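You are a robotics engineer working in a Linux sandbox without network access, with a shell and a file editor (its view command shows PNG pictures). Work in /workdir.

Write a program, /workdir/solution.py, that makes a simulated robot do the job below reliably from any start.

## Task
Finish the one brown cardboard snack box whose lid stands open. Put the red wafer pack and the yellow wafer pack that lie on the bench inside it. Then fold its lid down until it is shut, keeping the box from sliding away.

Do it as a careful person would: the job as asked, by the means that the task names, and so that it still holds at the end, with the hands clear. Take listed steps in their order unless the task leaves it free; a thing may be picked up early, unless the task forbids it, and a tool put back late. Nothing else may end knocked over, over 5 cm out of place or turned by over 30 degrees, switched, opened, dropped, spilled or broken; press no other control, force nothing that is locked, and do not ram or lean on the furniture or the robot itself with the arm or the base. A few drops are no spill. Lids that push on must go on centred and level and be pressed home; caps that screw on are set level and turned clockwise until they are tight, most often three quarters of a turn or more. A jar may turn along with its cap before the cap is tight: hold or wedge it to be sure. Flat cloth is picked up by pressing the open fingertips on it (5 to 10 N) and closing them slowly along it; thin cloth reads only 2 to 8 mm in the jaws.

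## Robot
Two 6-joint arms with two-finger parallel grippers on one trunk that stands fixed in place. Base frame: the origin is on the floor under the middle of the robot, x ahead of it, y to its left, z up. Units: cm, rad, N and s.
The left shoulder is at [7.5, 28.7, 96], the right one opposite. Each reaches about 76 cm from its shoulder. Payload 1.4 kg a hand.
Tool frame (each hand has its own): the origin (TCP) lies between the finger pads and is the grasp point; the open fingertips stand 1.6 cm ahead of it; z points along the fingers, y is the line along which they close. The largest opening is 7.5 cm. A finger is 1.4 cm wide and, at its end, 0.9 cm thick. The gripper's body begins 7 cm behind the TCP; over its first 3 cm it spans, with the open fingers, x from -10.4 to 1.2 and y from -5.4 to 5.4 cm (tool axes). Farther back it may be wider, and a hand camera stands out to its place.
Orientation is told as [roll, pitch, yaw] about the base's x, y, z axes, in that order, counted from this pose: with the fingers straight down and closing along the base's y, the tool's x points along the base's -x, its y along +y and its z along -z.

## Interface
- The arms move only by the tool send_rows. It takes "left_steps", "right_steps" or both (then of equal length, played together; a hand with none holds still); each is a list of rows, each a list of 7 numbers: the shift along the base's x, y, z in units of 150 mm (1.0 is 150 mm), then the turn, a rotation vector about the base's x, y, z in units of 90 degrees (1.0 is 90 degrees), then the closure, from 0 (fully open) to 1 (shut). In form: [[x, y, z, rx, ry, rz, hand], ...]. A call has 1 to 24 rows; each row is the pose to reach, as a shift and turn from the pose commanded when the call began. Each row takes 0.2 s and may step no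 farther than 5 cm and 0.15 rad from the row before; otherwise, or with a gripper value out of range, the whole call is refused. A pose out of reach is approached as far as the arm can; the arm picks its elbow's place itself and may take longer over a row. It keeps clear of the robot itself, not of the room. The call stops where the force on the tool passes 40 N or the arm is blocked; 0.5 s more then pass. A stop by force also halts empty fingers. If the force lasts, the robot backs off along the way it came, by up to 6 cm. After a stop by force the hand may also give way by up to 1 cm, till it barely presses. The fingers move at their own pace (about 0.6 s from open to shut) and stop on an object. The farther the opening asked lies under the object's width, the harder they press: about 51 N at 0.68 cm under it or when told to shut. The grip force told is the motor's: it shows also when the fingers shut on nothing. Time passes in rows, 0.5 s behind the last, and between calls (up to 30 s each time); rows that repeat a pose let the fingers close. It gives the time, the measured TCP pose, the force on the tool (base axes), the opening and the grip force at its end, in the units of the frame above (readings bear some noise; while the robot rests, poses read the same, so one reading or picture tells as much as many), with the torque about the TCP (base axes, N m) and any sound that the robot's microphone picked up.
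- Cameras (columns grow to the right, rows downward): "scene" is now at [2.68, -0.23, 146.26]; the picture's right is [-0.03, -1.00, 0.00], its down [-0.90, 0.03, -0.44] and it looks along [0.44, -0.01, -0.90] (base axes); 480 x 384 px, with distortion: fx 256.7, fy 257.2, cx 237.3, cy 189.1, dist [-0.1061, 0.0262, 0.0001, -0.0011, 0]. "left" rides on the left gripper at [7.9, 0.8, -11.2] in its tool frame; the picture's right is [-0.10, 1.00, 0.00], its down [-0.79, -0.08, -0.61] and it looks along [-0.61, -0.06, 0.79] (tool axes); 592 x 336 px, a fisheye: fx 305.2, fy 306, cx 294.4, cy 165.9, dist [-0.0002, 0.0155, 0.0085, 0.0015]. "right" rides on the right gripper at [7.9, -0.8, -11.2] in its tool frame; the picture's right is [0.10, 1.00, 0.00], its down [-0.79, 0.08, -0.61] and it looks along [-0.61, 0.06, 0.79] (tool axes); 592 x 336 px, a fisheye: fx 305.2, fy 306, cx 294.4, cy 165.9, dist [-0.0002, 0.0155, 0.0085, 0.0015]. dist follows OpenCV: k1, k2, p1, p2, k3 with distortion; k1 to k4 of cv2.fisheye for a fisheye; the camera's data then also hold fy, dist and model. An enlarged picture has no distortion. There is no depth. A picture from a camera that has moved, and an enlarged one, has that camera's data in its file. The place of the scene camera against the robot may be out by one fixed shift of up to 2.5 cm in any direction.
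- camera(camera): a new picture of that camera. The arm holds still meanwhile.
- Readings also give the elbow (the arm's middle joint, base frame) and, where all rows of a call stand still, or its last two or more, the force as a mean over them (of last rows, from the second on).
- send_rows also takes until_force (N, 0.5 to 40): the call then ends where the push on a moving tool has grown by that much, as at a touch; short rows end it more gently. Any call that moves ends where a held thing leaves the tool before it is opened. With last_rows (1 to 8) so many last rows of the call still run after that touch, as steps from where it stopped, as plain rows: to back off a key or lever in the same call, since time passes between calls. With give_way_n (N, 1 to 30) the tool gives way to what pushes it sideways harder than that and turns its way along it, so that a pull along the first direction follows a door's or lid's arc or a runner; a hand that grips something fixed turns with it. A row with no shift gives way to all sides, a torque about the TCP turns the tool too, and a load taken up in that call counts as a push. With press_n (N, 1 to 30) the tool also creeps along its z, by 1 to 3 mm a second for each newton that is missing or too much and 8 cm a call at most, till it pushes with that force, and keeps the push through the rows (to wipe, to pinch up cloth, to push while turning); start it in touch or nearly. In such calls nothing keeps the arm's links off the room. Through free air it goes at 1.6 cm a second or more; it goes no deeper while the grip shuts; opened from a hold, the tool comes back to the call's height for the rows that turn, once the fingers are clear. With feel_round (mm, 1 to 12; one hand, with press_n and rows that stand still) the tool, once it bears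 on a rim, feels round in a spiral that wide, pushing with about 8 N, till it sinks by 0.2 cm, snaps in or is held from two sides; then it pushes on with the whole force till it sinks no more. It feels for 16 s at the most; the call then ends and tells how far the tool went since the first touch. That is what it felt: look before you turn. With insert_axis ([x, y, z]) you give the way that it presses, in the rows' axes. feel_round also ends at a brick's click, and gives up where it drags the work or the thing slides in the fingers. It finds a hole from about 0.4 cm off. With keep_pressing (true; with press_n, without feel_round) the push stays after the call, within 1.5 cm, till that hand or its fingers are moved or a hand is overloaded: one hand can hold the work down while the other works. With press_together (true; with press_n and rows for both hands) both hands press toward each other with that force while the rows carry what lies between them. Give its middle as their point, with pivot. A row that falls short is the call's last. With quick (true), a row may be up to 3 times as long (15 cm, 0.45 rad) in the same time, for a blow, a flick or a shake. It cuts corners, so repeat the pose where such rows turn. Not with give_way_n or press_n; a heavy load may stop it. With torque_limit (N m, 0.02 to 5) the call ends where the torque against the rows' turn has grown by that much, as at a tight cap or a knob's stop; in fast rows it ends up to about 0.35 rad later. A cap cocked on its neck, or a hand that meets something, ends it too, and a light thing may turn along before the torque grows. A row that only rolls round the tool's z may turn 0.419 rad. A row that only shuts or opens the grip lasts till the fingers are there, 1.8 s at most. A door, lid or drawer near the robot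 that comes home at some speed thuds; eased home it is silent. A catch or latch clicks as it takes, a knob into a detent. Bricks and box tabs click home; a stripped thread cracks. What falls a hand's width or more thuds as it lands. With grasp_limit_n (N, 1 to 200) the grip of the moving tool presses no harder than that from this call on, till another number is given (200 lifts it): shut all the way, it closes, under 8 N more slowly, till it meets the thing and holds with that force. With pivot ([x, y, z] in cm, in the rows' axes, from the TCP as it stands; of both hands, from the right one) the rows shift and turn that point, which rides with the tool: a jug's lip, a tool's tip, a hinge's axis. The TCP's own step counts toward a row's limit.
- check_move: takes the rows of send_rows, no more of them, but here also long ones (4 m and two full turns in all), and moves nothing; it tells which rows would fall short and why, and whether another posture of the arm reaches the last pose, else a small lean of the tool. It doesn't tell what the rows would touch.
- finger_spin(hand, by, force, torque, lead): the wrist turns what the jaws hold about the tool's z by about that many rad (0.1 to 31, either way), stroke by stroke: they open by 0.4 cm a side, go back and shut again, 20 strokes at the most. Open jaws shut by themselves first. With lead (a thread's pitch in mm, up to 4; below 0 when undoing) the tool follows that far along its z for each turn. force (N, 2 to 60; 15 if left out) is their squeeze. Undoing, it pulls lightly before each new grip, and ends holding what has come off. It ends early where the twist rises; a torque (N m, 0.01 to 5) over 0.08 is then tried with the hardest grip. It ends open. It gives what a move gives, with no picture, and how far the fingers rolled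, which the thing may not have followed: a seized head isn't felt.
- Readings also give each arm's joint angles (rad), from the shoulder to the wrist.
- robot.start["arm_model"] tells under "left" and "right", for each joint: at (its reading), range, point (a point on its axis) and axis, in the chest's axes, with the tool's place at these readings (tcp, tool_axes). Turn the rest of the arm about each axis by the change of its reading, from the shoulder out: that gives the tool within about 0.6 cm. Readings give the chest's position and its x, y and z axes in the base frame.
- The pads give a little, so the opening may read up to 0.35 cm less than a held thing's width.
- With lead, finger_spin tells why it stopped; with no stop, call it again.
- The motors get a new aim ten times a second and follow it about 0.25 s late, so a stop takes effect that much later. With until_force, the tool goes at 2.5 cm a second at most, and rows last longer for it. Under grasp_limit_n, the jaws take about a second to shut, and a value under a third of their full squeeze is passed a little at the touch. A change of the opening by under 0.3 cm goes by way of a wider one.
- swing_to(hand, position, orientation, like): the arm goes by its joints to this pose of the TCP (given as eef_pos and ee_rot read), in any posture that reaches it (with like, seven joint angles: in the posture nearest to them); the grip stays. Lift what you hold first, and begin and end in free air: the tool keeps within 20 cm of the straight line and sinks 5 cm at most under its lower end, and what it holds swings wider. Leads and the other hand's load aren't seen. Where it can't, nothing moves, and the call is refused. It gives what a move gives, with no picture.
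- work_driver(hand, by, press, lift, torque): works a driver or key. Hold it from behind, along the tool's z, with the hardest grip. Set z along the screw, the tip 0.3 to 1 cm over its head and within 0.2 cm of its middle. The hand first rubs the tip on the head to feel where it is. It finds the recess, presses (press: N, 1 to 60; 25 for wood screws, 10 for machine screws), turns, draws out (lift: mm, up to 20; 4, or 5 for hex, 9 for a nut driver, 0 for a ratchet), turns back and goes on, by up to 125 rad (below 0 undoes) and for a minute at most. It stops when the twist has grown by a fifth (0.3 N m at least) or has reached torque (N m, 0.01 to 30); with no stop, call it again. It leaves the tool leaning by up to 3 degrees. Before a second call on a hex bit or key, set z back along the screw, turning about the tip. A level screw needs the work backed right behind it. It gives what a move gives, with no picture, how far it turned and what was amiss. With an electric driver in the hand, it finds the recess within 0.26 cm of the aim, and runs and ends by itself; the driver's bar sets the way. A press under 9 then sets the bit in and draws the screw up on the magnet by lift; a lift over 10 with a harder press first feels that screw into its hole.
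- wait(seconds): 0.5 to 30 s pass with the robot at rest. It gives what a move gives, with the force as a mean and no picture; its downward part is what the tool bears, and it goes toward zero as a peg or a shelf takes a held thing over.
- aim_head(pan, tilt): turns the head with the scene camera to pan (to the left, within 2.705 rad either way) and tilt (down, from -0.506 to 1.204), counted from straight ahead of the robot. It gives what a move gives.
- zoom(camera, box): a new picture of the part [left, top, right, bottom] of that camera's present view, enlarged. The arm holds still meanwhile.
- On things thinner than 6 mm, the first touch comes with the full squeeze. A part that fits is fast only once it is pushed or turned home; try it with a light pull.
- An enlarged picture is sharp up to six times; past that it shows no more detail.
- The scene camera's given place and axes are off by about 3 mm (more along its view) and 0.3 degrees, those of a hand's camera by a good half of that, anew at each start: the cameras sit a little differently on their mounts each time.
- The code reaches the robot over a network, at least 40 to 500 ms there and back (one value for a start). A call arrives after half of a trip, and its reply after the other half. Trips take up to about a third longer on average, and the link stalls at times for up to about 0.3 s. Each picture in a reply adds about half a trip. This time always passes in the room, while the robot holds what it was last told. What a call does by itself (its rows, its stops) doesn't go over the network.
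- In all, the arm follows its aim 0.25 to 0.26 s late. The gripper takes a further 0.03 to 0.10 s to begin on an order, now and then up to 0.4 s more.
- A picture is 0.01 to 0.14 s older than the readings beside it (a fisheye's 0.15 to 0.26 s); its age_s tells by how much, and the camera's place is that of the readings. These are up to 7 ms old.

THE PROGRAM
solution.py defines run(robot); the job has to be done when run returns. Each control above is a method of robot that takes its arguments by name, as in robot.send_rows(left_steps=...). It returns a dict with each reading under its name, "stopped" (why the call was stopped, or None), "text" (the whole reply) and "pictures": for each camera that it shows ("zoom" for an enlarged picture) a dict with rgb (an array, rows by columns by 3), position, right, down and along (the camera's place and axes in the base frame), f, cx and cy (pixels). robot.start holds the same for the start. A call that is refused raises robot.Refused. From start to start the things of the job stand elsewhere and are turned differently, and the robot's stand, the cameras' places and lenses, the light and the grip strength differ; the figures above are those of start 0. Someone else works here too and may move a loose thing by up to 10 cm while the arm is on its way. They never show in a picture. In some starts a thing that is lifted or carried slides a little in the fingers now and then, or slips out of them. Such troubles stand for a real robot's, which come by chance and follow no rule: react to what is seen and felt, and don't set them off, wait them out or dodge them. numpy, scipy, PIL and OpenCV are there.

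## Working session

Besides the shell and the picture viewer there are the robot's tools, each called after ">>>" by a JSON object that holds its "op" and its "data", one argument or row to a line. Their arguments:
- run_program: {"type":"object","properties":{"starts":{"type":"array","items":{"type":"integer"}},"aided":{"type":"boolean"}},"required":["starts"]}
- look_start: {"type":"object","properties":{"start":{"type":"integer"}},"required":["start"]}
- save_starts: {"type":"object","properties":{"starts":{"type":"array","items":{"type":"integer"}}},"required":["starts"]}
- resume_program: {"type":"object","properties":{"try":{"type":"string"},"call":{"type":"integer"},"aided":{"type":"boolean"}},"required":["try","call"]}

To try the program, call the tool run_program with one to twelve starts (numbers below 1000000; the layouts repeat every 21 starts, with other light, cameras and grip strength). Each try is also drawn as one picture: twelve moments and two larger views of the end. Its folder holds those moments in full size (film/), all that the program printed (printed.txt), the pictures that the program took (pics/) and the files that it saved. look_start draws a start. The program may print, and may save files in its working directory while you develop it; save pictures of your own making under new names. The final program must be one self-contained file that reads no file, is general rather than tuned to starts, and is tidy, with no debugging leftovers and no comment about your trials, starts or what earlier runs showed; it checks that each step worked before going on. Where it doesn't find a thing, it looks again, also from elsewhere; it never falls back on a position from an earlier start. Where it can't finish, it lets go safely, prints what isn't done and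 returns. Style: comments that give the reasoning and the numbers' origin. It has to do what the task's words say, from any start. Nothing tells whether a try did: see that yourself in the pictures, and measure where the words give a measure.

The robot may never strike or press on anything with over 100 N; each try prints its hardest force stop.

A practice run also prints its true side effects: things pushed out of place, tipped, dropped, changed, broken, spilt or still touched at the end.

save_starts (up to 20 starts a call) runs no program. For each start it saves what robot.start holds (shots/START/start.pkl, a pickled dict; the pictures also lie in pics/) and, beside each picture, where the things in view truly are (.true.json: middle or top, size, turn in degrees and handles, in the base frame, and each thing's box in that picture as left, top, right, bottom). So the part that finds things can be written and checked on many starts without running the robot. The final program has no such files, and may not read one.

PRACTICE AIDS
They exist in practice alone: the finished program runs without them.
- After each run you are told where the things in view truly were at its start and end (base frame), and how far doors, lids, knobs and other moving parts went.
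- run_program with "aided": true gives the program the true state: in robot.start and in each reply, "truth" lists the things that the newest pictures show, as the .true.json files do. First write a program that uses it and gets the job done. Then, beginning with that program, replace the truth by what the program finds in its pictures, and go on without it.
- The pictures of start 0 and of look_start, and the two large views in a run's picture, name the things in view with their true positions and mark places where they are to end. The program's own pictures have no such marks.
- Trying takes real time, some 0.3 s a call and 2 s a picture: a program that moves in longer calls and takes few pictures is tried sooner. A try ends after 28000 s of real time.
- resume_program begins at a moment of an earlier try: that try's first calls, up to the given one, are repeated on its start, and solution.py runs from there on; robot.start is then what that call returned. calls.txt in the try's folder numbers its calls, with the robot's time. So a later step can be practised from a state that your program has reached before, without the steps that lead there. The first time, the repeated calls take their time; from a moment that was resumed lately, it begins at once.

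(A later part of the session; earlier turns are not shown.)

```bash
cd /workdir; sed -n 268,376p src/b_vision.py; sed -n 294,326p src/c_planning.py; cat dev/wrap.py dev/stub.py dev/build.sh dev/sm.py
```

```text
            near = fitting[(fitting // 8 == cell).all(1)]
            scores = view.edge_scores(shape, Pose(near[0], R), near - near[0]) + on_card(Pose(near, R))
            guesses.append((scores.max(), Pose(near[scores.argmax()], R)))
    guesses.sort(key=lambda guess: -guess[0])
    fits = [fit_edges(view, shape, pose, BOX_SPREAD, (6, 4, 3, 2, 2)) for _, pose in guesses[:12]]
    return max(fits, key=lambda fit: fit.score * np.sqrt(fit.count) * on_card(fit.pose) ** 2, default=None)


def measure_lid(view, box):
    """The lid's angle at which the box's edges match best.

    Each edge point counts for an angle if it is found and against it if not.  The more of the box an
    arm hides, the clearer the evidence must be for any angle far from the known one.
    """
    def support(angle):
        _, pixels, normals = view.edges_in_sight(box_shape(angle), box.pose)
        offsets, strength = view.nearest_edges(pixels, normals, 3) if len(pixels) else np.zeros((2, 0))
        return np.sum(strength * np.exp(-0.5 * (offsets / 1.8) ** 2) - 0.3) - doubt * min(1, 4 * abs(angle - box.lid))

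    doubt = 10 + 0.15 * np.sum(~view.shows(to_world(box.pose, box_shape(box.lid).points)))
    rough = max([box.lid, *rad(np.arange(0, 170, 3))], key=support)
    return max(rough + rad(np.arange(-2, 2.1, 0.5)), key=support)


def pack_blobs(view, colour, distance):
    """Masks of the patches of a pack's colour, largest first, with its white print filled in."""
    cm = view.f / distance
    mask = cv2.morphologyEx(view.coloured(colour).astype(np.uint8), cv2.MORPH_OPEN, np.ones((2, 2)))
    near = cv2.distanceTransform(1 - mask, cv2.DIST_L2, 3) < 0.8 * cm
    labels = cv2.connectedComponents(near.astype(np.uint8))[1] * mask
    areas, blobs = np.bincount(labels.ravel())[1:], []
    for k in np.argsort(-areas)[:6]:
        if areas[k] > 1.5 * cm**2:
            hull = cv2.convexHull(cv2.findNonZero((labels == 1 + k).astype(np.uint8)))
            blobs.append((cv2.fillConvexPoly(np.zeros_like(mask), hull, 1) > 0) & view.free)
    return blobs


def overlap(view, blob, poses):
    """For poses of a pack: the area that its picture shares with the blob, over that of both.

    The white stripe need not show the colour, nor need a face seen more than 60 degrees off its
    normal, where the wrapper mirrors the room.
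    """
    middles, normals = PACK_PATCHES
    points = to_world(poses, middles)
    rays = view.camera.p - points
    facing = (rays * (normals @ np.swapaxes(poses.R, -1, -2))).sum(-1)
    depth = np.maximum(to_local(view.camera, points)[..., 2], 2)
    inside = blob[view.index(view.project(points))]
    pale = (middles[:, 1] < STRIPE) & (normals[:, 2] != 0)
    pale = pale | (facing < 0.5 * np.linalg.norm(rays, axis=-1) * np.linalg.norm(normals, axis=-1))
    areas = np.maximum(facing, 0) * view.f**2 / depth**3 * view.shows(points) * (inside | ~pale)
    shared = np.minimum((areas * inside).sum(-1), blob.sum())
    return shared / (areas.sum(-1) + blob.sum() - shared)


def match_outline(view, blob, poses_of, rows, steps):
    """The pose that covers the blob best, by a pattern search from the best of some rows of numbers."""
    pattern = np.array(list(itertools.product(*[(0, -step, step) if step else (0,) for step in steps])))
    pattern = pattern[np.count_nonzero(pattern, axis=1) <= 2]
    row, halved = rows[overlap(view, blob, poses_of(rows)).argmax()], 0
    for _ in range(25):
        best = overlap(view, blob, poses_of(row + pattern / 2**halved)).argmax()
        row, halved = row + pattern[best] / 2**halved, halved + (best == 0)
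        if halved == 4:
            break
    return take(poses_of(row[None]), 0)


def fit_pack(view, blob, pose, spread):
    """Fit a pack's edges, sought up to 3 mm away.  The score also counts its outline's overlap.

    Seams and print run beside the edges, so a doubtful fit is tried again from poses round it.
    """
    def fit_from(start):
        fit = fit_edges(view, PACK_SHAPE, start, spread, (reach, reach, 0.7 * reach, 4, 3, 2, 2))
        return fit._replace(score=overlap(view, blob, stack([fit.pose]))[0] * (0.5 + 0.75 * fit.score))

    reach = max(6.0, 0.3 * view.f / np.linalg.norm(pose.p - view.camera.p))
    best = fit_from(pose)
    for step in SHAKES * np.minimum(spread, (0.3, 0.3, 0.3, 0.05, 0.05, 0.05)):
        if 0.65 < best.score < SURE_PACK:
            best = max(best, fit_from(Pose(best.pose.p + step[:3], rot(step[3:]) @ best.pose.R)),
                       key=lambda fit: fit.score)
    return best


def blobs_on_bench(view, colour, bench):
    """The patches of a pack's colour that lie where things are sought, each with its place."""
    found = []
    for blob in pack_blobs(view, colour, 1.3 * (view.camera.p[2] - bench)):
        middle = view.on_level(np.argwhere(blob).mean(0)[::-1], bench + 1.5)
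        if (WORK_LOW < middle[:2]).all() and (middle[:2] < WORK_HIGH).all():
            found.append((blob, middle))
    return found


def resting(rows):
    """Poses of a pack from rows of x, y, the height of its lowest corner, yaw, pitch and roll."""
    R = turn(Z, rows[:, 3]) @ turn(Y, rows[:, 4]) @ turn(X, rows[:, 5])
    return Pose(rows[:, :3] + np.outer(np.abs(R[:, 2]) @ PACK, Z), R)


# How a pack may lie: its pitch and roll in degrees, the doubt in them in rad, and what the score
# pays for the oddness.  Flat and on edge come first, then leaning on something, then on end.
ATTITUDES = [(0, 0, 0, 0), (0, 90, 0, 0.05), (0, 0, 0.1, 0.05), (0, 45, 0.1, 0.08), (0, -45, 0.1, 0.08),
             (40, 0, 0.1, 0.08), (-40, 0, 0.1, 0.08), (85, 0, 0.1, 0.08)]

    second = [c for c, pack in room.packs.items() if c != colour and not room.in_box(pack)]
    if not second:
        return np.zeros(4)
    able = [arm for arm in arms if grasps(arm, room, second[0])] or arms
    costs = []
    for x, y, yaw in ((0, -2.7, 0), (0, 2.7, 0), (-3.4, 0, 90), (3.4, 0, 90)):
        first = compose(room.box.pose, Pose(np.array([x, y, FLOOR + PACK[2]]), turn(Z, rad(yaw))))
        later, cost = room.without(second[0]).having(colour, first), 8.0
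        for arm, held in ideal_grips(able, later):
            release = release_in_box(arm, later, held, bound=cost)
            cost = release.cost if release else cost
        costs.append(cost)
    return np.array(costs) - min(costs)


def spot_landings(yaws):
    return np.zeros(len(yaws)), np.zeros(len(yaws)), np.asarray(yaws, float), np.zeros(len(yaws))


def relay_plan(arms, room, colour, spots, side_costs, bound=np.inf):
    """The cheapest way to move a pack to one of the spots, from which one grip takes it in, or None."""
    pack, others, best = room.packs[colour], room.without(colour), None
    k, skew = grid(np.arange(len(spots)), rad([0, -20, 20, -40, 40]))
    firsts = [grasp for arm in arms for grasp in grasps(arm, room, colour)[:6]]
    for second, ideal in ideal_grips(arms, others):
        release = release_in_box(second, others, ideal, side_costs, bound - RELAY_COST)
        if not release or not len(k):
            continue
        laid = Pose(spots[k] + PACK[2] * Z, turn(Z, second.heading(spots[k].T) + skew))
        regrasp = compose(laid, invert(ideal.pose))
        costs = (RELAY_COST + release.cost + np.abs(skew) + 0.03 * np.linalg.norm(laid.p - pack.p, axis=1)
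                 + 3 * short_of(second.reach(regrasp), 3) + short_of(second.clearance(others, regrasp, GRIP_OPENING), 3))
        for grasp in firsts:
import sys,time,traceback,pickle
import numpy as np, sol
from sol import *
np.set_printoptions(precision=2,suppress=True,linewidth=200)
F=None; DEPTH=[0]; LAST={}; NPIC=[0]
def log(*a): print('  '*DEPTH[0],*a,file=F,flush=True)
def fmt(v):
    if isinstance(v,Pose): return f"P({np.round(v.p,1)} z{np.round(v.R[:,2],2)} y{np.degrees(yaw_of(v.R)):.0f})" if v.p.ndim==1 else 'Poses'
    if isinstance(v,Fit): return f"Fit({v.score:.2f} n{v.count} {fmt(v.pose)})"
    if isinstance(v,Box): return f"Box({fmt(v.pose)} lid {np.degrees(v.lid):.1f})"
    if isinstance(v,Arm): return v.side
    if isinstance(v,View): return f'v{v.number:03d}'
    if isinstance(v,Plan): return f"Plan({v.cost:.1f} {fmt(v.grasp)} {fmt(v.spot)})"
    if isinstance(v,Grasp): return f"{v.arm.side} G({v.cost:.1f} {fmt(v.pose)} roll {np.degrees(np.arcsin(v.pose.R[2,1])):.0f} {v.lift})"
    if isinstance(v,Drag): return f"Drag({v.cost:.1f} {v.arm.side} {fmt(v.touch)} {v.step})"
    if isinstance(v,Release): return f"Rel({v.cost:.1f} {fmt(v.pose)} {np.round(v.landing,1)})"
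    if isinstance(v,Closing): return f"Closing({v.cost:.1f} {v.pusher.side} {v.R[:,2]} {v.touch} leave {np.degrees(v.angles[v.leave]):.0f} {fmt(v.stop)})"
    if isinstance(v,(str,bool,type(None))): return str(v)
    if isinstance(v,float): return f'{v:.2f}'
    if isinstance(v,np.ndarray) and v.size<=4: return str(v)
    return ''
def truth(T):
    o=''
    for t in T:
        if t['name']=='snack box' and 'top' in t: o+=f"box {t['top']} {t['yaw']} "
        if t['name']=='lid': o+=f"lid {t['now']} "
        if t['name']=='wafer pack': o+=f"pack {t['centre']} {t['yaw']} {t.get('tilt')} "
    return o
def trace(owner,name,enter=False,after=None,quiet=False):
    f=getattr(owner,name)
    def g(*a,**k):
        t=time.process_time(); s=' '.join(filter(None,map(fmt,a[:2] if name in('find_pack','fit_nearby') else a)))
        if enter: log('>',name,s); DEPTH[0]+=1
        try: r=f(*a,**k)
        except Setback as e:
            if enter: DEPTH[0]-=1
            log('!',name,e); raise
        if enter: DEPTH[0]-=1
        if quiet: return r
        if not enter or r is not None: log('<' if enter else '-',name,'' if enter else s,'->',fmt(r),after(r,*a) if after else '',f'[{time.process_time()-t:.1f}s]')
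        return r
    setattr(owner,name,g)
def err(r,h,pose,*_): return f"err {h.pose.p-pose.p} {np.degrees(difference(h.pose,pose)[1]):.1f} lead {h.lead.p} w{h.width}"
for n in 'survey find_packs look_for visit_box fetch let_go put_in_box put_on_bench stow fold_lid approach drag'.split(): trace(Job,n,True)
trace(Job,'measure_box'); trace(Job,'watch_box',quiet=True); trace(Job,'travel',after=lambda r,j,*a:err(r,*a)); trace(Hand,'settle',after=err)
trace(Job,'sight_load',after=lambda r,j,h,v:fmt(h.held.pose)+f' w{h.width}')
trace(Hand,'work_jaws',after=lambda r,h,w:h.width)
trace(Hand,'align',after=lambda r,h,*_:f'shift {h.shift} slack {np.degrees(h.slack[3:])}')
for n in 'fit_nearby find_pack find_held direct_plan relay_plan closing_plan costs_of_sides search_box drag_plan'.split(): trace(sol,n)
trace(sol,'bare_spots',after=lambda r,*a:f'{len(r)} {r.min(0,initial=99)} {r.max(0,initial=-99)}')
_pb=Job.let_go
def let_go(j,h,rel):
    log('release',fmt(rel),'pack at',fmt(compose(rel.pose,h.held.pose)),'bench',round(j.room.bench,2)); return _pb(j,h,rel)
Job.let_go=let_go
class Spy:
    def __init__(s,robot): s._r=robot; s.start=robot.start; s.Refused=robot.Refused; s.n=0
    def __getattr__(s,name):
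        def call(**k):
            r=getattr(s._r,name)(**k); s.n+=1
            if r.get('pictures'): LAST['pic']=s.n+1; pass
            if 'truth' in r:
                T=truth(r['truth']); LAST['truth']=[t for t in r['truth'] if t['name'] in('wafer pack','lid','snack box')]
                if T!=LAST.get('T') and (name!='send_rows' or r['stopped'] or 'grasp_limit_n' in k): log('   T',T); LAST['T']=T
            extra=[l for l in r['text'].split('\n') if l.strip() and not l.startswith(('left_','right_','time','chest','head','truth'))]
            if name=='send_rows':
                side='left' if 'left_steps' in k else 'right'; LAST['t']=r['time']
                odd=[l for l in extra if 'joints allow' not in l and 'heard' not in l]
                q=np.array(r[side+'_joint angles']); P=Pose(np.array(r[side+'_eef_pos']),Rotation.from_euler('xyz',r[side+'_ee_rot']).as_matrix()@DOWN)
                print(s.n,side,len(k[side+'_steps']),np.round(k[side+'_steps'][-1],3),P.p,q,joints_for(side,P)[0],r[side+'_ft_force'],odd,file=M,flush=True)
                if odd and not r['stopped']: log('   ??',odd,q)
                if r['stopped'] or any('heard' in l for l in extra): log('   !!',r['stopped'],extra,r[side+'_ft_force'])
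            return r
        return call
def run(robot):
    global F,M
    M=open('moves.txt','w'); F=open('log.txt','w'); t=time.process_time()
    try: sol.run(Spy(robot))
    except Exception: log(traceback.format_exc()); print(traceback.format_exc()[-600:])
    log('cpu',round(time.process_time()-t),'robot time',LAST.get('t'))
# --- record vision calls
import cv2
_vi=View.__init__
def _init(s,picture,camera): _vi(s,picture,camera); s.number=LAST.get('pic'); s.picture=picture
View.__init__=_init
SAVED=set(); RECORD=True
def record(name):
    f=getattr(sol,name)
    def g(view,*a,**k):
        r=f(view,*a,**k)
        if not RECORD: return r
        if view.number not in SAVED:
            SAVED.add(view.number); cv2.imwrite(f'v{view.number:03d}.png',np.ascontiguousarray(view.picture['rgb'][...,::-1]),[cv2.IMWRITE_PNG_COMPRESSION,1])
        meta={k:v for k,v in view.picture.items() if k!='rgb'}
        with open('rec.pkl','ab') as o: pickle.dump((name,view.number,meta,view.camera,np.packbits(view.free),a,r,LAST.get('truth')),o)
        return r
    setattr(sol,name,g)
for n in ('fit_nearby','find_pack','find_held','measure_lid'): record(n)
import sys; sys.path.insert(0,'/workdir/dev')
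from wrap import run
#!/bin/bash
cd /workdir/src; cat [a-z]_*.py > /workdir/dev/sol.py
"""summary of runs: sm.py 013"""
import sys,glob,re,os
for pat in sys.argv[1:]:
  for d in sorted(glob.glob(f'/workdir/runs/{pat}*'),key=lambda d:(d.split('_')[0],int(d.split('start')[1]))):
    if not os.path.exists(d+'/log.txt'): continue
    L=open(d+'/log.txt').read().split('\n'); out=[]
    for l in L:
        l=l.strip(); m=re.match(r'- (find_pack|find_held|fit_nearby) (v\d+).*-> (Fit\(([\d.-]+) n(\d+)|None)',l)
        if m:
            sc=float(m[4]) if m[4] else 0
            if sc<(0.47 if m[1]=='fit_nearby' else 0.85): out.append(f'{m[1][-4:]}:{m[2]}={sc}')
        elif l.startswith('!!'): out.append('STOP' if not l.startswith('!! None') else re.search(r'heard: ([^\']*)',l)[1])
        elif l.startswith('! '):
            t='!'+l.split(' ',2)[2]
            if not out or out[-1]!=t: out.append(t)
        elif l.startswith('> fetch'): out.append('F'+l.split()[3][0]+l.split()[2][0])
        elif l.startswith('> drag'): out.append('DRAG')
        elif l.startswith('> put_on_bench'): out.append('RELAY')
        elif l.startswith('> let_go'): out.append('R'+re.search(r'Rel\(([\d.]+)',l)[1])
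        elif l.startswith('- closing_plan'): m=re.search(r'Closing\(([\d.]+) (\w).*leave (\d+)',l); out.append(f'C{m[1]}{m[2]}{m[3]}' if m else 'Cnone')
        elif 'Traceback' in l: out.append('TRACEBACK')
        elif l.startswith('cpu'): out.append('t'+l.split()[-1])
    print(os.path.basename(d),' '.join(out))
```

```bash
cd /workdir; bash dev/build.sh; cp dev/sol.py solution.py; cp dev/sol.py dev/sol_v25.py; mkdir -p dev/src_v25; cp src/*.py dev/src_v25/
```

```text
(no output)
```

>>> {"op": "run_program", "data": {
  "starts": [100,101,102,103,104,105]
}}

```text
start 100: the program ran to its end; ended at 313 s after 126 calls; force stops 0; side effects: none; picture: runs/025_start100/film.png
truly, at the start (base frame, cm): wafer pack middle [52.2, -27.9, 72.0], turned -56.0 degrees; snack box top [50.8, 3.8, 71.1], turned 8.0 degrees; wafer pack middle [66.0, 11.7, 72.0], turned 141.0 degrees; lid middle [49.6, 12.1, 83.8], turned to 117.4 degrees (shut 0.0, open 115.0); snack box middle [50.8, 3.8, 74.2], turned 8.0 degrees
truly, at the end (base frame, cm): wafer pack middle [53.1, 3.7, 72.1], turned 99.0 degrees; snack box top [50.9, 3.5, 71.1], turned 8.0 degrees; wafer pack middle [49.0, 3.0, 73.4], turned -172.0 degrees; lid middle [51.1, 2.4, 77.0], turned to 0.8 degrees (shut 0.0, open 115.0)
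truly, parts that move: lid turns from 0 (shut) to 115 (open) degrees: 117.4 at the start, -0 to 117.7 on the way, 0.8 at the end; left front corner flap turns from 0 (shut) to 90 (open) degrees: 3.6 at the start, 3.6 to 178.2 on the way, 3.6 at the end; left side wall turns from 0 (shut) to 90 (open) degrees: 2.2 at the start, 2.2 to 2.5 on the way, 2.2 at the end; left side wall front tab turns from 0 (shut) to 60 (open) degrees: -0 at the start, -0 to -0 on the way, -0 at the end; left side wall rear tab turns from 0 (shut) to 60 (open) degrees: -0 at the start, -0 to -0 on the way, -0 at the end; front wall turns from 0 (shut) to 90 (open) degrees: 0 at the start, 0 to 0 on the way, 0 at the end; right front corner flap turns from 0 (shut) to 90 (open) degrees: 0 at the start, 0 to 0 on the way, 0 at the end; front wall turns from 0 (shut) to 90 (open) degrees: 0 at the start, 0 to 0 on the way, 0 at the end
Both packs are in the box and its lid is shut.

start 101: the program ran to its end; ended at 303 s after 136 calls; force stops 0; side effects: none; picture: runs/025_start101/film.png
truly, at the start (base frame, cm): wafer pack middle [56.9, -3.1, 72.0], turned -5.0 degrees; snack box top [61.3, 9.7, 71.1], turned -180.0 degrees; wafer pack middle [60.4, 24.4, 72.0], turned 109.0 degrees; lid middle [61.3, 1.3, 83.8], turned to 117.4 degrees (shut 0.0, open 115.0); snack box middle [61.3, 9.7, 74.2], turned -180.0 degrees
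truly, at the end (base frame, cm): wafer pack middle [63.4, 9.6, 72.1], turned -90.0 degrees; snack box top [61.3, 9.6, 71.1], turned -180.0 degrees; wafer pack middle [59.9, 8.9, 73.6], turned 135.0 degrees; lid middle [61.3, 10.7, 77.0], turned to 0.8 degrees (shut 0.0, open 115.0)
truly, parts that move: lid turns from 0 (shut) to 115 (open) degrees: 117.4 at the start, -0 to 118.3 on the way, 0.8 at the end; left front corner flap turns from 0 (shut) to 90 (open) degrees: 3.6 at the start, 1.1 to 178.2 on the way, 1.1 at the end; left side wall turns from 0 (shut) to 90 (open) degrees: 2.2 at the start, 2.2 to 2.2 on the way, 2.2 at the end; left front corner flap turns from 0 (shut) to 90 (open) degrees: 3.6 at the start, 3.6 to 3.6 on the way, 3.6 at the end; left front corner flap turns from 0 (shut) to 90 (open) degrees: 1.1 at the start, 1.1 to 1.1 on the way, 1.1 at the end; left side wall front tab turns from 0 (shut) to 60 (open) degrees: -0 at the start, -0 to -0 on the way, -0 at the end; left side wall rear tab turns from 0 (shut) to 60 (open) degrees: -0 at the start, -0 to -0 on the way, -0 at the end; front wall turns from 0 (shut) to 90 (open) degrees: 0 at the start, 0 to 0 on the way, 0 at the end
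Both packs are in the box and its lid is shut.

start 102: the program ran to its end; ended at 361 s after 136 calls; force stops 0; side effects: none; picture: runs/025_start102/film.png
truly, at the start (base frame, cm): wafer pack middle [56.1, -26.9, 72.0], turned 86.0 degrees; snack box top [58.6, 9.3, 71.1], turned -90.0 degrees; wafer pack middle [51.8, 26.1, 72.0], turned 91.0 degrees; lid middle [67.0, 9.3, 83.8], turned to 117.4 degrees (shut 0.0, open 115.0); snack box middle [58.6, 9.3, 74.2], turned -90.0 degrees
truly, at the end (base frame, cm): wafer pack middle [58.4, 11.0, 72.1], turned 0.0 degrees; snack box top [58.6, 9.1, 71.1], turned -90.0 degrees; wafer pack middle [58.3, 6.5, 72.1], turned -179.0 degrees; lid middle [57.5, 9.1, 77.0], turned to 0.8 degrees (shut 0.0, open 115.0)
truly, parts that move: lid turns from 0 (shut) to 115 (open) degrees: 117.4 at the start, -0 to 117.5 on the way, 0.8 at the end; left side wall turns from 0 (shut) to 90 (open) degrees: 2.2 at the start, 2.2 to 2.5 on the way, 2.2 at the end; left front corner flap turns from 0 (shut) to 90 (open) degrees: 3.6 at the start, 3.6 to 178.2 on the way, 178.2 at the end; left back corner flap turns from 0 (shut) to 90 (open) degrees: 0.1 at the start, 0.1 to 0.1 on the way, 0.1 at the end; left front corner flap turns from 0 (shut) to 90 (open) degrees: 1.1 at the start, 1.1 to 1.1 on the way, 1.1 at the end; left front corner flap turns from 0 (shut) to 90 (open) degrees: 3.6 at the start, 3.6 to 3.6 on the way, 3.6 at the end; left back corner flap tab turns from 0 (shut) to 60 (open) degrees: -0 at the start, -0 to -0 on the way, -0 at the end; left front corner flap tab turns from 0 (shut) to 60 (open) degrees: 0 at the start, 0 to 0 on the way, 0 at the end
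Looking again: the right arm was stopped (stopped in row 13 (right hand): the held thing left the tool; the commanded pose is now the measured one).
Both packs are in the box and its lid is shut.

start 103: the program ran to its end; ended at 241 s after 109 calls; force stops 0; side effects: none; picture: runs/025_start103/film.png
truly, at the start (base frame, cm): wafer pack middle [66.8, -23.6, 72.0], turned 170.0 degrees; snack box top [52.2, -6.6, 71.1], turned -118.0 degrees; wafer pack middle [62.4, 22.6, 72.0], turned 157.0 degrees; lid middle [59.6, -10.6, 83.8], turned to 117.4 degrees (shut 0.0, open 115.0); snack box middle [52.2, -6.6, 74.2], turned -118.0 degrees
truly, at the end (base frame, cm): wafer pack middle [53.0, -4.9, 72.1], turned 153.0 degrees; snack box top [52.3, -6.4, 71.1], turned -118.0 degrees; wafer pack middle [50.8, -9.1, 72.1], turned 152.0 degrees; lid middle [51.3, -5.9, 77.0], turned to 0.8 degrees (shut 0.0, open 115.0)
truly, parts that move: lid turns from 0 (shut) to 115 (open) degrees: 117.4 at the start, -0 to 117.8 on the way, 0.8 at the end; left front corner flap tab turns from 0 (shut) to 60 (open) degrees: -0 at the start, -0 to -0 on the way, -0 at the end; left front corner flap turns from 0 (shut) to 90 (open) degrees: 3.6 at the start, 3.6 to 3.6 on the way, 3.6 at the end; left front corner flap turns from 0 (shut) to 90 (open) degrees: 1.1 at the start, 1.1 to 1.1 on the way, 1.1 at the end; front wall turns from 0 (shut) to 90 (open) degrees: 0 at the start, 0 to 0 on the way, 0 at the end; front wall turns from 0 (shut) to 90 (open) degrees: 0 at the start, 0 to 0 on the way, 0 at the end; left front corner flap turns from 0 (shut) to 90 (open) degrees: 3.6 at the start, 3.6 to 178.2 on the way, 3.6 at the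 end; right front corner flap tab turns from 0 (shut) to 60 (open) degrees: 0.1 at the start, 0.1 to 0.1 on the way, 0.1 at the end
Both packs are in the box and its lid is shut.

start 104: the program ran to its end; ended at 270 s after 108 calls; force stops 0; side effects: none; picture: runs/025_start104/film.png
truly, at the start (base frame, cm): wafer pack middle [42.6, -33.8, 72.0], turned -125.0 degrees; snack box top [51.1, -8.4, 71.1], turned -128.0 degrees; wafer pack middle [60.4, 15.5, 72.0], turned -165.0 degrees; lid middle [57.7, -13.6, 83.8], turned to 117.4 degrees (shut 0.0, open 115.0); snack box middle [51.1, -8.4, 74.2], turned -128.0 degrees
truly, at the end (base frame, cm): wafer pack middle [51.9, -6.7, 72.1], turned 142.0 degrees; snack box top [51.1, -8.2, 71.1], turned -128.0 degrees; wafer pack middle [48.9, -10.6, 72.1], turned 141.0 degrees; lid middle [50.3, -7.6, 77.0], turned to 0.8 degrees (shut 0.0, open 115.0)
truly, parts that move: lid turns from 0 (shut) to 115 (open) degrees: 117.4 at the start, -0 to 117.7 on the way, 0.8 at the end; left front corner flap turns from 0 (shut) to 90 (open) degrees: 3.6 at the start, 3.6 to 178.2 on the way, 178.2 at the end; front wall turns from 0 (shut) to 90 (open) degrees: 0 at the start, 0 to 0 on the way, 0 at the end; left front corner flap tab turns from 0 (shut) to 60 (open) degrees: -0 at the start, -0 to -0 on the way, -0 at the end; left front corner flap turns from 0 (shut) to 90 (open) degrees: 3.6 at the start, 3.6 to 3.6 on the way, 3.6 at the end; left front corner flap turns from 0 (shut) to 90 (open) degrees: 1.1 at the start, 1.1 to 1.1 on the way, 1.1 at the end; front wall turns from 0 (shut) to 90 (open) degrees: 0 at the start, 0 to 0 on the way, 0 at the end; front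 wall turns from 0 (shut) to 90 (open) degrees: 0 at the start, 0 to 0 on the way, 0 at the end
Both packs are in the box and its lid is shut.

start 105: the program ran to its end; ended at 274 s after 103 calls; force stops 0; side effects: none; picture: runs/025_start105/film.png
truly, at the start (base frame, cm): wafer pack middle [56.5, -34.4, 72.0], turned 17.0 degrees; snack box top [47.5, -5.5, 71.1], turned 147.0 degrees; wafer pack middle [45.5, 26.8, 72.0], turned -109.0 degrees; lid middle [42.9, -12.5, 83.8], turned to 117.4 degrees (shut 0.0, open 115.0); snack box middle [47.5, -5.5, 74.2], turned 147.0 degrees
truly, at the end (base frame, cm): wafer pack middle [49.0, -3.2, 72.1], turned -34.0 degrees; snack box top [47.9, -5.1, 71.1], turned 147.0 degrees; wafer pack middle [46.5, -6.8, 72.1], turned -34.0 degrees; lid middle [48.4, -4.2, 77.0], turned to 0.8 degrees (shut 0.0, open 115.0)
truly, parts that move: lid turns from 0 (shut) to 115 (open) degrees: 117.4 at the start, -0 to 117.9 on the way, 0.8 at the end; left front corner flap tab turns from 0 (shut) to 60 (open) degrees: -0 at the start, -0 to -0 on the way, -0 at the end; right front corner flap turns from 0 (shut) to 90 (open) degrees: 0 at the start, 0 to 0 on the way, 0 at the end; front wall turns from 0 (shut) to 90 (open) degrees: 0 at the start, 0 to 0 on the way, 0 at the end; left front corner flap turns from 0 (shut) to 90 (open) degrees: 3.6 at the start, 3.6 to 3.6 on the way, 3.6 at the end; right side wall turns from 0 (shut) to 90 (open) degrees: 0 at the start, 0 to 0 on the way, 0 at the end; left side wall turns from 0 (shut) to 90 (open) degrees: 2.5 at the start, 2.2 to 2.5 on the way, 2.2 at the end; right front corner flap tab turns from 0 (shut) to 60 (open)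 degrees: 0.1 at the start, 0.1 to 0.1 on the way, 0.1 at the end
Both packs are in the box and its lid is shut.
```

```bash
cd /workdir; ls shots | head -30; ls shots/0 shots/0/pics; python3 - <<'E'
import json,glob
for f in sorted(glob.glob('/workdir/shots/[0-5]/pics/*scene*.true.json')):
    T=json.load(open(f))
    T=T if isinstance(T,list) else T.get('things',T)
    print(f)
    for t in T:
        if 'left front corner flap'==t['name'] or t['name'] in('snack box','lid'): print('  ',{k:v for k,v in t.items() if k not in('box',)})
E
```

```text
0
1
10
11
12
13
14
15
16
17
18
19
2
20
21
22
23
24
25
26
27
28
29
3
30
31
32
33
34
35
shots/0:
pics
start.pkl

shots/0/pics:
000_left.json
000_left.png
000_left.true.json
000_right.json
000_right.png
000_right.true.json
000_scene.json
000_scene.png
000_scene.true.json
/workdir/shots/0/pics/000_scene.true.json
   {'name': 'snack box', 'top': [47.5, -5.5, 71.1], 'size': [12.9, 11.0], 'yaw': 147.0}
   {'name': 'lid', 'centre': [42.9, -12.5, 83.8], 'handles': [[42.5, -13.1, 89.2]], 'moves': 'turns', 'axis': [0.83, -0.55, 0.0], 'pivot': [44.3, -10.3, 77.5], 'now': 117.4, 'shut_open': [0.0, 115.0]}
   {'name': 'snack box', 'centre': [47.5, -5.5, 74.2], 'size': [13.7, 11.6, 6.5], 'yaw': 147.0, 'tilt': 0, 'foot_top_z': [71.0, 77.5]}
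/workdir/shots/1/pics/000_scene.true.json
   {'name': 'snack box', 'top': [56.4, 6.5, 71.1], 'size': [12.9, 11.0], 'yaw': -168.0}
   {'name': 'lid', 'centre': [58.1, -1.7, 83.8], 'handles': [[58.2, -2.4, 89.2]], 'moves': 'turns', 'axis': [0.98, 0.2, 0.0], 'pivot': [57.6, 0.8, 77.5], 'now': 117.4, 'shut_open': [0.0, 115.0]}
   {'name': 'snack box', 'centre': [56.4, 6.5, 74.2], 'size': [13.7, 11.6, 6.5], 'yaw': -168.0, 'tilt': 0, 'foot_top_z': [71.0, 77.5]}
/workdir/shots/2/pics/000_scene.true.json
   {'name': 'snack box', 'top': [43.9, -7.9, 71.1], 'size': [12.9, 11.0], 'yaw': -118.0}
   {'name': 'lid', 'centre': [51.3, -11.8, 83.8], 'handles': [[52.0, -12.1, 89.2]], 'moves': 'turns', 'axis': [0.47, 0.89, 0.0], 'pivot': [49.0, -10.6, 77.5], 'now': 117.3, 'shut_open': [0.0, 115.0]}
   {'name': 'snack box', 'centre': [43.9, -7.9, 74.2], 'size': [13.7, 11.6, 6.5], 'yaw': -118.0, 'tilt': 0, 'foot_top_z': [71.0, 77.5]}
/workdir/shots/3/pics/000_scene.true.json
   {'name': 'snack box', 'top': [58.1, -3.6, 71.1], 'size': [12.9, 11.0], 'yaw': -1.0}
   {'name': 'lid', 'centre': [58.3, 4.8, 83.8], 'handles': [[58.3, 5.5, 89.2]], 'moves': 'turns', 'axis': [-1.0, 0.02, 0.0], 'pivot': [58.2, 2.2, 77.5], 'now': 117.4, 'shut_open': [0.0, 115.0]}
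   {'name': 'snack box', 'centre': [58.1, -3.6, 74.2], 'size': [13.7, 11.6, 6.5], 'yaw': -1.0, 'tilt': 0, 'foot_top_z': [71.0, 77.5]}
/workdir/shots/4/pics/000_scene.true.json
   {'name': 'snack box', 'top': [50.9, -7.0, 71.1], 'size': [12.9, 11.0], 'yaw': -111.0}
   {'name': 'lid', 'centre': [58.8, -10.0, 83.8], 'handles': [[59.4, -10.2, 89.2]], 'moves': 'turns', 'axis': [0.35, 0.94, 0.0], 'pivot': [56.3, -9.0, 77.5], 'now': 117.4, 'shut_open': [0.0, 115.0]}
   {'name': 'snack box', 'centre': [50.9, -7.0, 74.2], 'size': [13.7, 11.6, 6.5], 'yaw': -111.0, 'tilt': 0, 'foot_top_z': [71.0, 77.5]}
/workdir/shots/5/pics/000_scene.true.json
   {'name': 'snack box', 'top': [50.0, 3.8, 71.1], 'size': [12.9, 11.0], 'yaw': -156.0}
   {'name': 'lid', 'centre': [53.4, -3.9, 83.8], 'handles': [[53.7, -4.5, 89.2]], 'moves': 'turns', 'axis': [0.92, 0.4, 0.0], 'pivot': [52.3, -1.5, 77.5], 'now': 117.3, 'shut_open': [0.0, 115.0]}
   {'name': 'snack box', 'centre': [50.0, 3.8, 74.2], 'size': [13.7, 11.6, 6.5], 'yaw': -156.0, 'tilt': 0, 'foot_top_z': [71.0, 77.5]}
```

View /workdir/runs/025_start102/film.png

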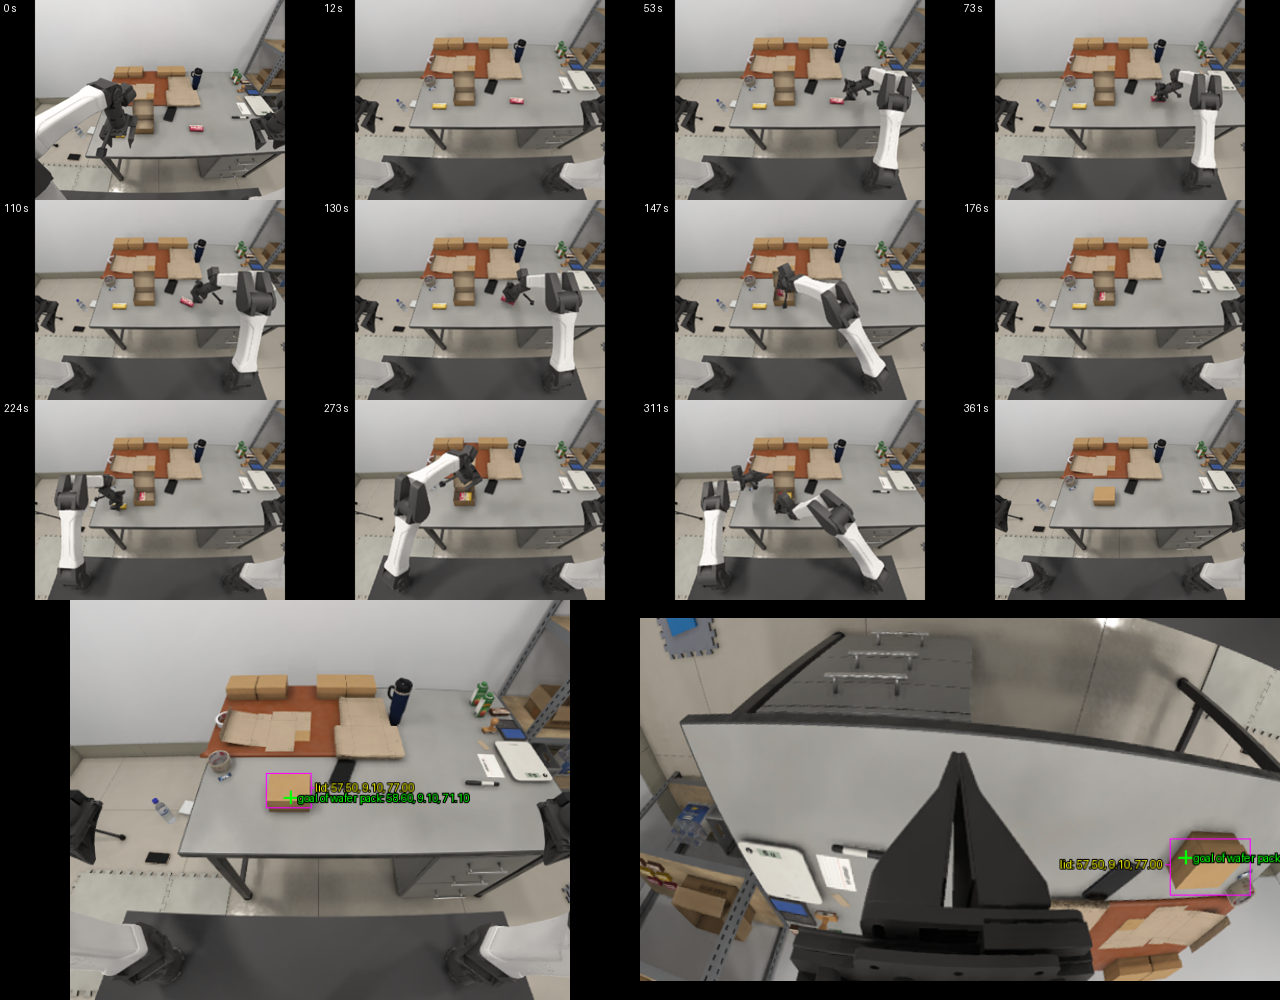

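```bash
cd /workdir/runs/025_start102; ls . film pics | head -120; python3 - <<'E'
import cv2,glob,numpy as np
fs=sorted(glob.glob('film/*'))
print(fs)
ims=[cv2.imread(f) for f in fs]
print([i.shape for i in ims])
crops=[cv2.resize(i[70:180,130:290],None,fx=2.6,fy=2.6,interpolation=cv2.INTER_CUBIC) for i in ims if i.shape[:2]==(384,480)][:12]
while len(crops)%3: crops.append(crops[0]*0)
cv2.imwrite('/tmp/m.png',np.vstack([np.hstack(crops[k:k+3]) for k in range(0,len(crops),3)]))
E
```

```text
.:
calls.txt
film
film.png
pics
printed.txt
solution.py

film:
00_0s.png
01_12s.png
02_53s.png
03_73s.png
04_110s.png
05_130s.png
06_147s.png
07_176s.png
08_224s.png
09_273s.png
10_311s.png
11_361s.png

pics:
000_left.json
000_left.png
000_right.json
000_right.png
000_scene.json
000_scene.png
005_scene.json
005_scene.png
006_zoom.json
006_zoom.png
007_zoom.json
007_zoom.png
008_zoom.json
008_zoom.png
010_zoom.json
010_zoom.png
011_zoom.json
011_zoom.png
015_zoom.json
015_zoom.png
016_zoom.json
016_zoom.png
019_zoom.json
019_zoom.png
020_zoom.json
020_zoom.png
024_zoom.json
024_zoom.png
027_zoom.json
027_zoom.png
034_zoom.json
034_zoom.png
036_zoom.json
036_zoom.png
040_zoom.json
040_zoom.png
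041_zoom.json
041_zoom.png
042_zoom.json
042_zoom.png
043_zoom.json
043_zoom.png
046_zoom.json
046_zoom.png
047_zoom.json
047_zoom.png
052_zoom.json
052_zoom.png
054_zoom.json
054_zoom.png
062_zoom.json
062_zoom.png
066_zoom.json
066_zoom.png
067_zoom.json
067_zoom.png
069_zoom.json
069_zoom.png
070_zoom.json
070_zoom.png
083_zoom.json
083_zoom.png
084_zoom.json
084_zoom.png
085_zoom.json
085_zoom.png
086_zoom.json
086_zoom.png
090_zoom.json
090_zoom.png
091_zoom.json
091_zoom.png
092_zoom.json
092_zoom.png
095_zoom.json
095_zoom.png
096_zoom.json
096_zoom.png
099_zoom.json
099_zoom.png
100_zoom.json
100_zoom.png
104_zoom.json
104_zoom.png
107_zoom.json
107_zoom.png
112_zoom.json
112_zoom.png
116_zoom.json
116_zoom.png
117_zoom.json
117_zoom.png
126_zoom.json
126_zoom.png
127_zoom.json
127_zoom.png
128_zoom.json
['film/00_0s.png', 'film/01_12s.png', 'film/02_53s.png', 'film/03_73s.png', 'film/04_110s.png', 'film/05_130s.png', 'film/06_147s.png', 'film/07_176s.png', 'film/08_224s.png', 'film/09_273s.png', 'film/10_311s.png', 'film/11_361s.png']
[(400, 640, 3), (400, 640, 3), (400, 640, 3), (400, 640, 3), (400, 640, 3), (400, 640, 3), (400, 640, 3), (400, 640, 3), (400, 640, 3), (400, 640, 3), (400, 640, 3), (400, 640, 3)]Traceback (most recent call last):
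  File "<stdin>", line 8, in <module>
    return _nx.concatenate(arrs, 0, dtype=dtype, casting=casting)
           ~~~~~~~~~~~~~~~^^^^^^^^^^^^^^^^^^^^^^^^^^^^^^^^^^^^^^^
ValueError: need at least one array to concatenate
```

View /tmp/m.png

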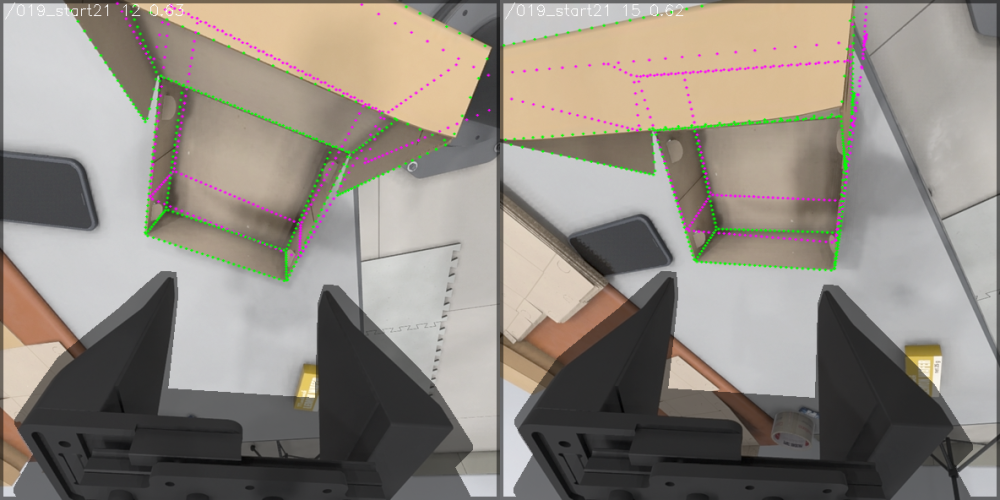

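```bash
cd /workdir/runs/025_start102; python3 - <<'E'
import cv2,glob,numpy as np
fs=sorted(glob.glob('film/*'))
ims=[cv2.imread(f) for f in fs]
crops=[cv2.resize(i[60:170,190:370],None,fx=2.3,fy=2.3,interpolation=cv2.INTER_CUBIC) for i in ims][:12]
cv2.imwrite('/tmp/m.png',np.vstack([np.hstack(crops[k:k+3]) for k in range(0,len(crops),3)]))
E
```

```text
(no output)
```

View /tmp/m.png

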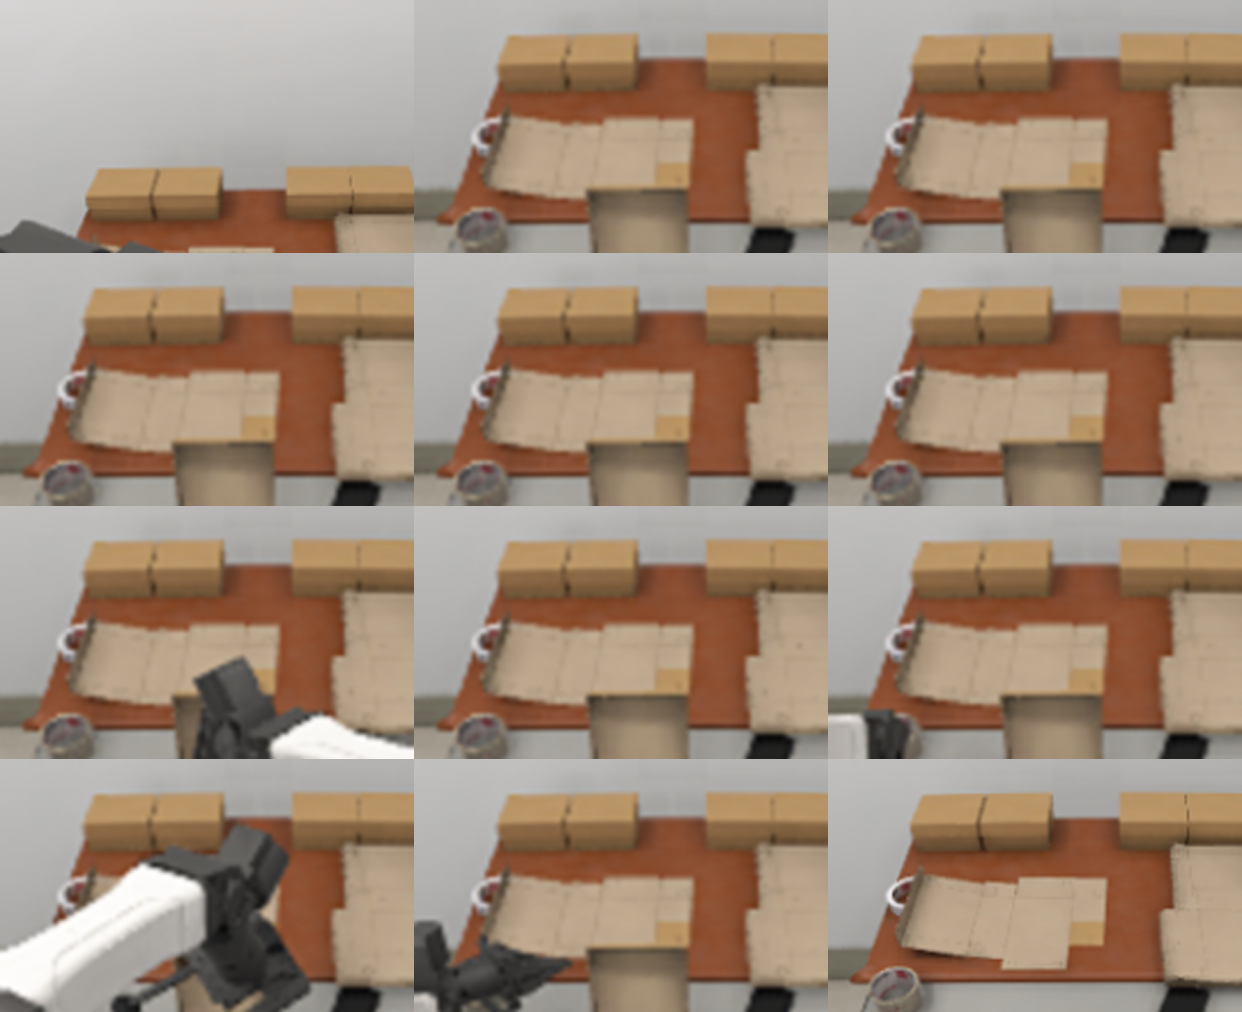

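```bash
cd /workdir; python3 - <<'E'
import re,glob,numpy as np
E=[]
for f in sorted(glob.glob('runs/0[12][3489]_*/log.txt')):
    if f<'runs/018': continue
    for l in open(f):
        m=re.search(r'- settle (\w+) P\(\[([^\]]*)\].*err \[([^\]]*)\] ([\d.]+) lead \[([^\]]*)\]',l)
        if m:
            e=np.array(m[3].split(),float); E.append((np.linalg.norm(e),*e,float(m[4]),f,m[2],m[5]))
n=np.array([e[0] for e in E]); print(len(n),np.percentile(n,[50,75,90,95,99,100]))
for e in sorted(E,reverse=True)[:14]: print(e)
E
head -20 runs/024_start39/calls.txt | cut -c1-200
```

```text
402 [ 0.15149248  0.1933908   0.47966247 37.1847557  48.3475464  56.89629426]
(np.float64(56.89629425542581), np.float64(-33.43), np.float64(40.15), np.float64(22.53), 51.9, 'runs/019_start25/log.txt', '58.5  6.6 76.4', ' 1.17 -1.41 -0.79')
(np.float64(51.763722818205416), np.float64(-45.82), np.float64(-9.91), np.float64(21.95), 69.8, 'runs/019_start21/log.txt', ' 36.2 -13.2  87. ', ' 1.77  0.38 -0.85')
(np.float64(48.464785153758804), np.float64(-41.21), np.float64(15.93), np.float64(19.92), 7.8, 'runs/019_start25/log.txt', '63.5  9.7 73.3', ' 1.7  -0.66 -0.82')
(np.float64(48.39658355710659), np.float64(-41.18), np.float64(15.85), np.float64(19.88), 2.5, 'runs/019_start25/log.txt', '63.5 10.  73.5', ' 1.7  -0.66 -0.82')
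(np.float64(48.34898551159062), np.float64(-41.16), np.float64(16.32), np.float64(19.42), 13.7, 'runs/019_start25/log.txt', '63.3  8.9 74.6', ' 1.7  -0.68 -0.81')
(np.float64(48.20507442168303), np.float64(-43.58), np.float64(-9.62), np.float64(18.22), 63.7, 'runs/019_start21/log.txt', ' 36.2 -13.2  87. ', ' 1.81  0.4  -0.75')
(np.float64(48.1829285120778), np.float64(-43.71), np.float64(-8.36), np.float64(18.47), 71.7, 'runs/019_start21/log.txt', ' 33.5 -15.   90.8', ' 1.81  0.35 -0.77')
(np.float64(46.32963846178815), np.float64(-42.0), np.float64(-9.25), np.float64(17.23), 59.1, 'runs/019_start21/log.txt', ' 36.2 -13.2  87. ', ' 1.82  0.39 -0.74')
(np.float64(45.78320762026182), np.float64(-42.14), np.float64(-7.96), np.float64(16.03), 66.7, 'runs/019_start21/log.txt', ' 33.5 -15.   90.8', ' 1.84  0.35 -0.7 ')
(np.float64(44.903084526566765), np.float64(-40.87), np.float64(-9.5), np.float64(15.99), 50.6, 'runs/019_start21/log.txt', ' 36.2 -13.2  87. ', ' 1.82  0.42 -0.72')
(np.float64(44.78309167531871), np.float64(-40.88), np.float64(-9.78), np.float64(15.45), 45.1, 'runs/019_start21/log.txt', ' 36.2 -13.2  87. ', ' 1.83  0.44 -0.69')
(np.float64(43.72888862068187), np.float64(-40.35), np.float64(-6.94), np.float64(15.36), 63.0, 'runs/019_start21/log.txt', ' 33.5 -15.   90.8', ' 1.85  0.31 -0.7 ')
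(np.float64(41.78755915341311), np.float64(-38.74), np.float64(-7.81), np.float64(13.58), 53.7, 'runs/019_start21/log.txt', ' 33.5 -15.   90.8', ' 1.85  0.35 -0.66')
(np.float64(41.596051495304216), np.float64(-38.97), np.float64(-8.35), np.float64(11.91), 47.3, 'runs/019_start21/log.txt', ' 33.5 -15.   90.8', ' 1.87  0.4  -0.57')
1 3.2 s send_rows
2 4.7 s send_rows
3 6.3 s aim_head
4 6.7 s camera
5 7.4 s zoom
6 9.8 s zoom
7 12.3 s zoom
8 13.1 s zoom
9 24.5 s zoom
10 50.3 s send_rows
11 51.4 s send_rows
12 51.8 s zoom
13 52.6 s zoom
14 73.1 s send_rows
15 78.8 s send_rows
16 83.2 s send_rows
17 83.6 s zoom
18 85.1 s zoom
19 87.6 s send_rows
20 96.8 s send_rows
```

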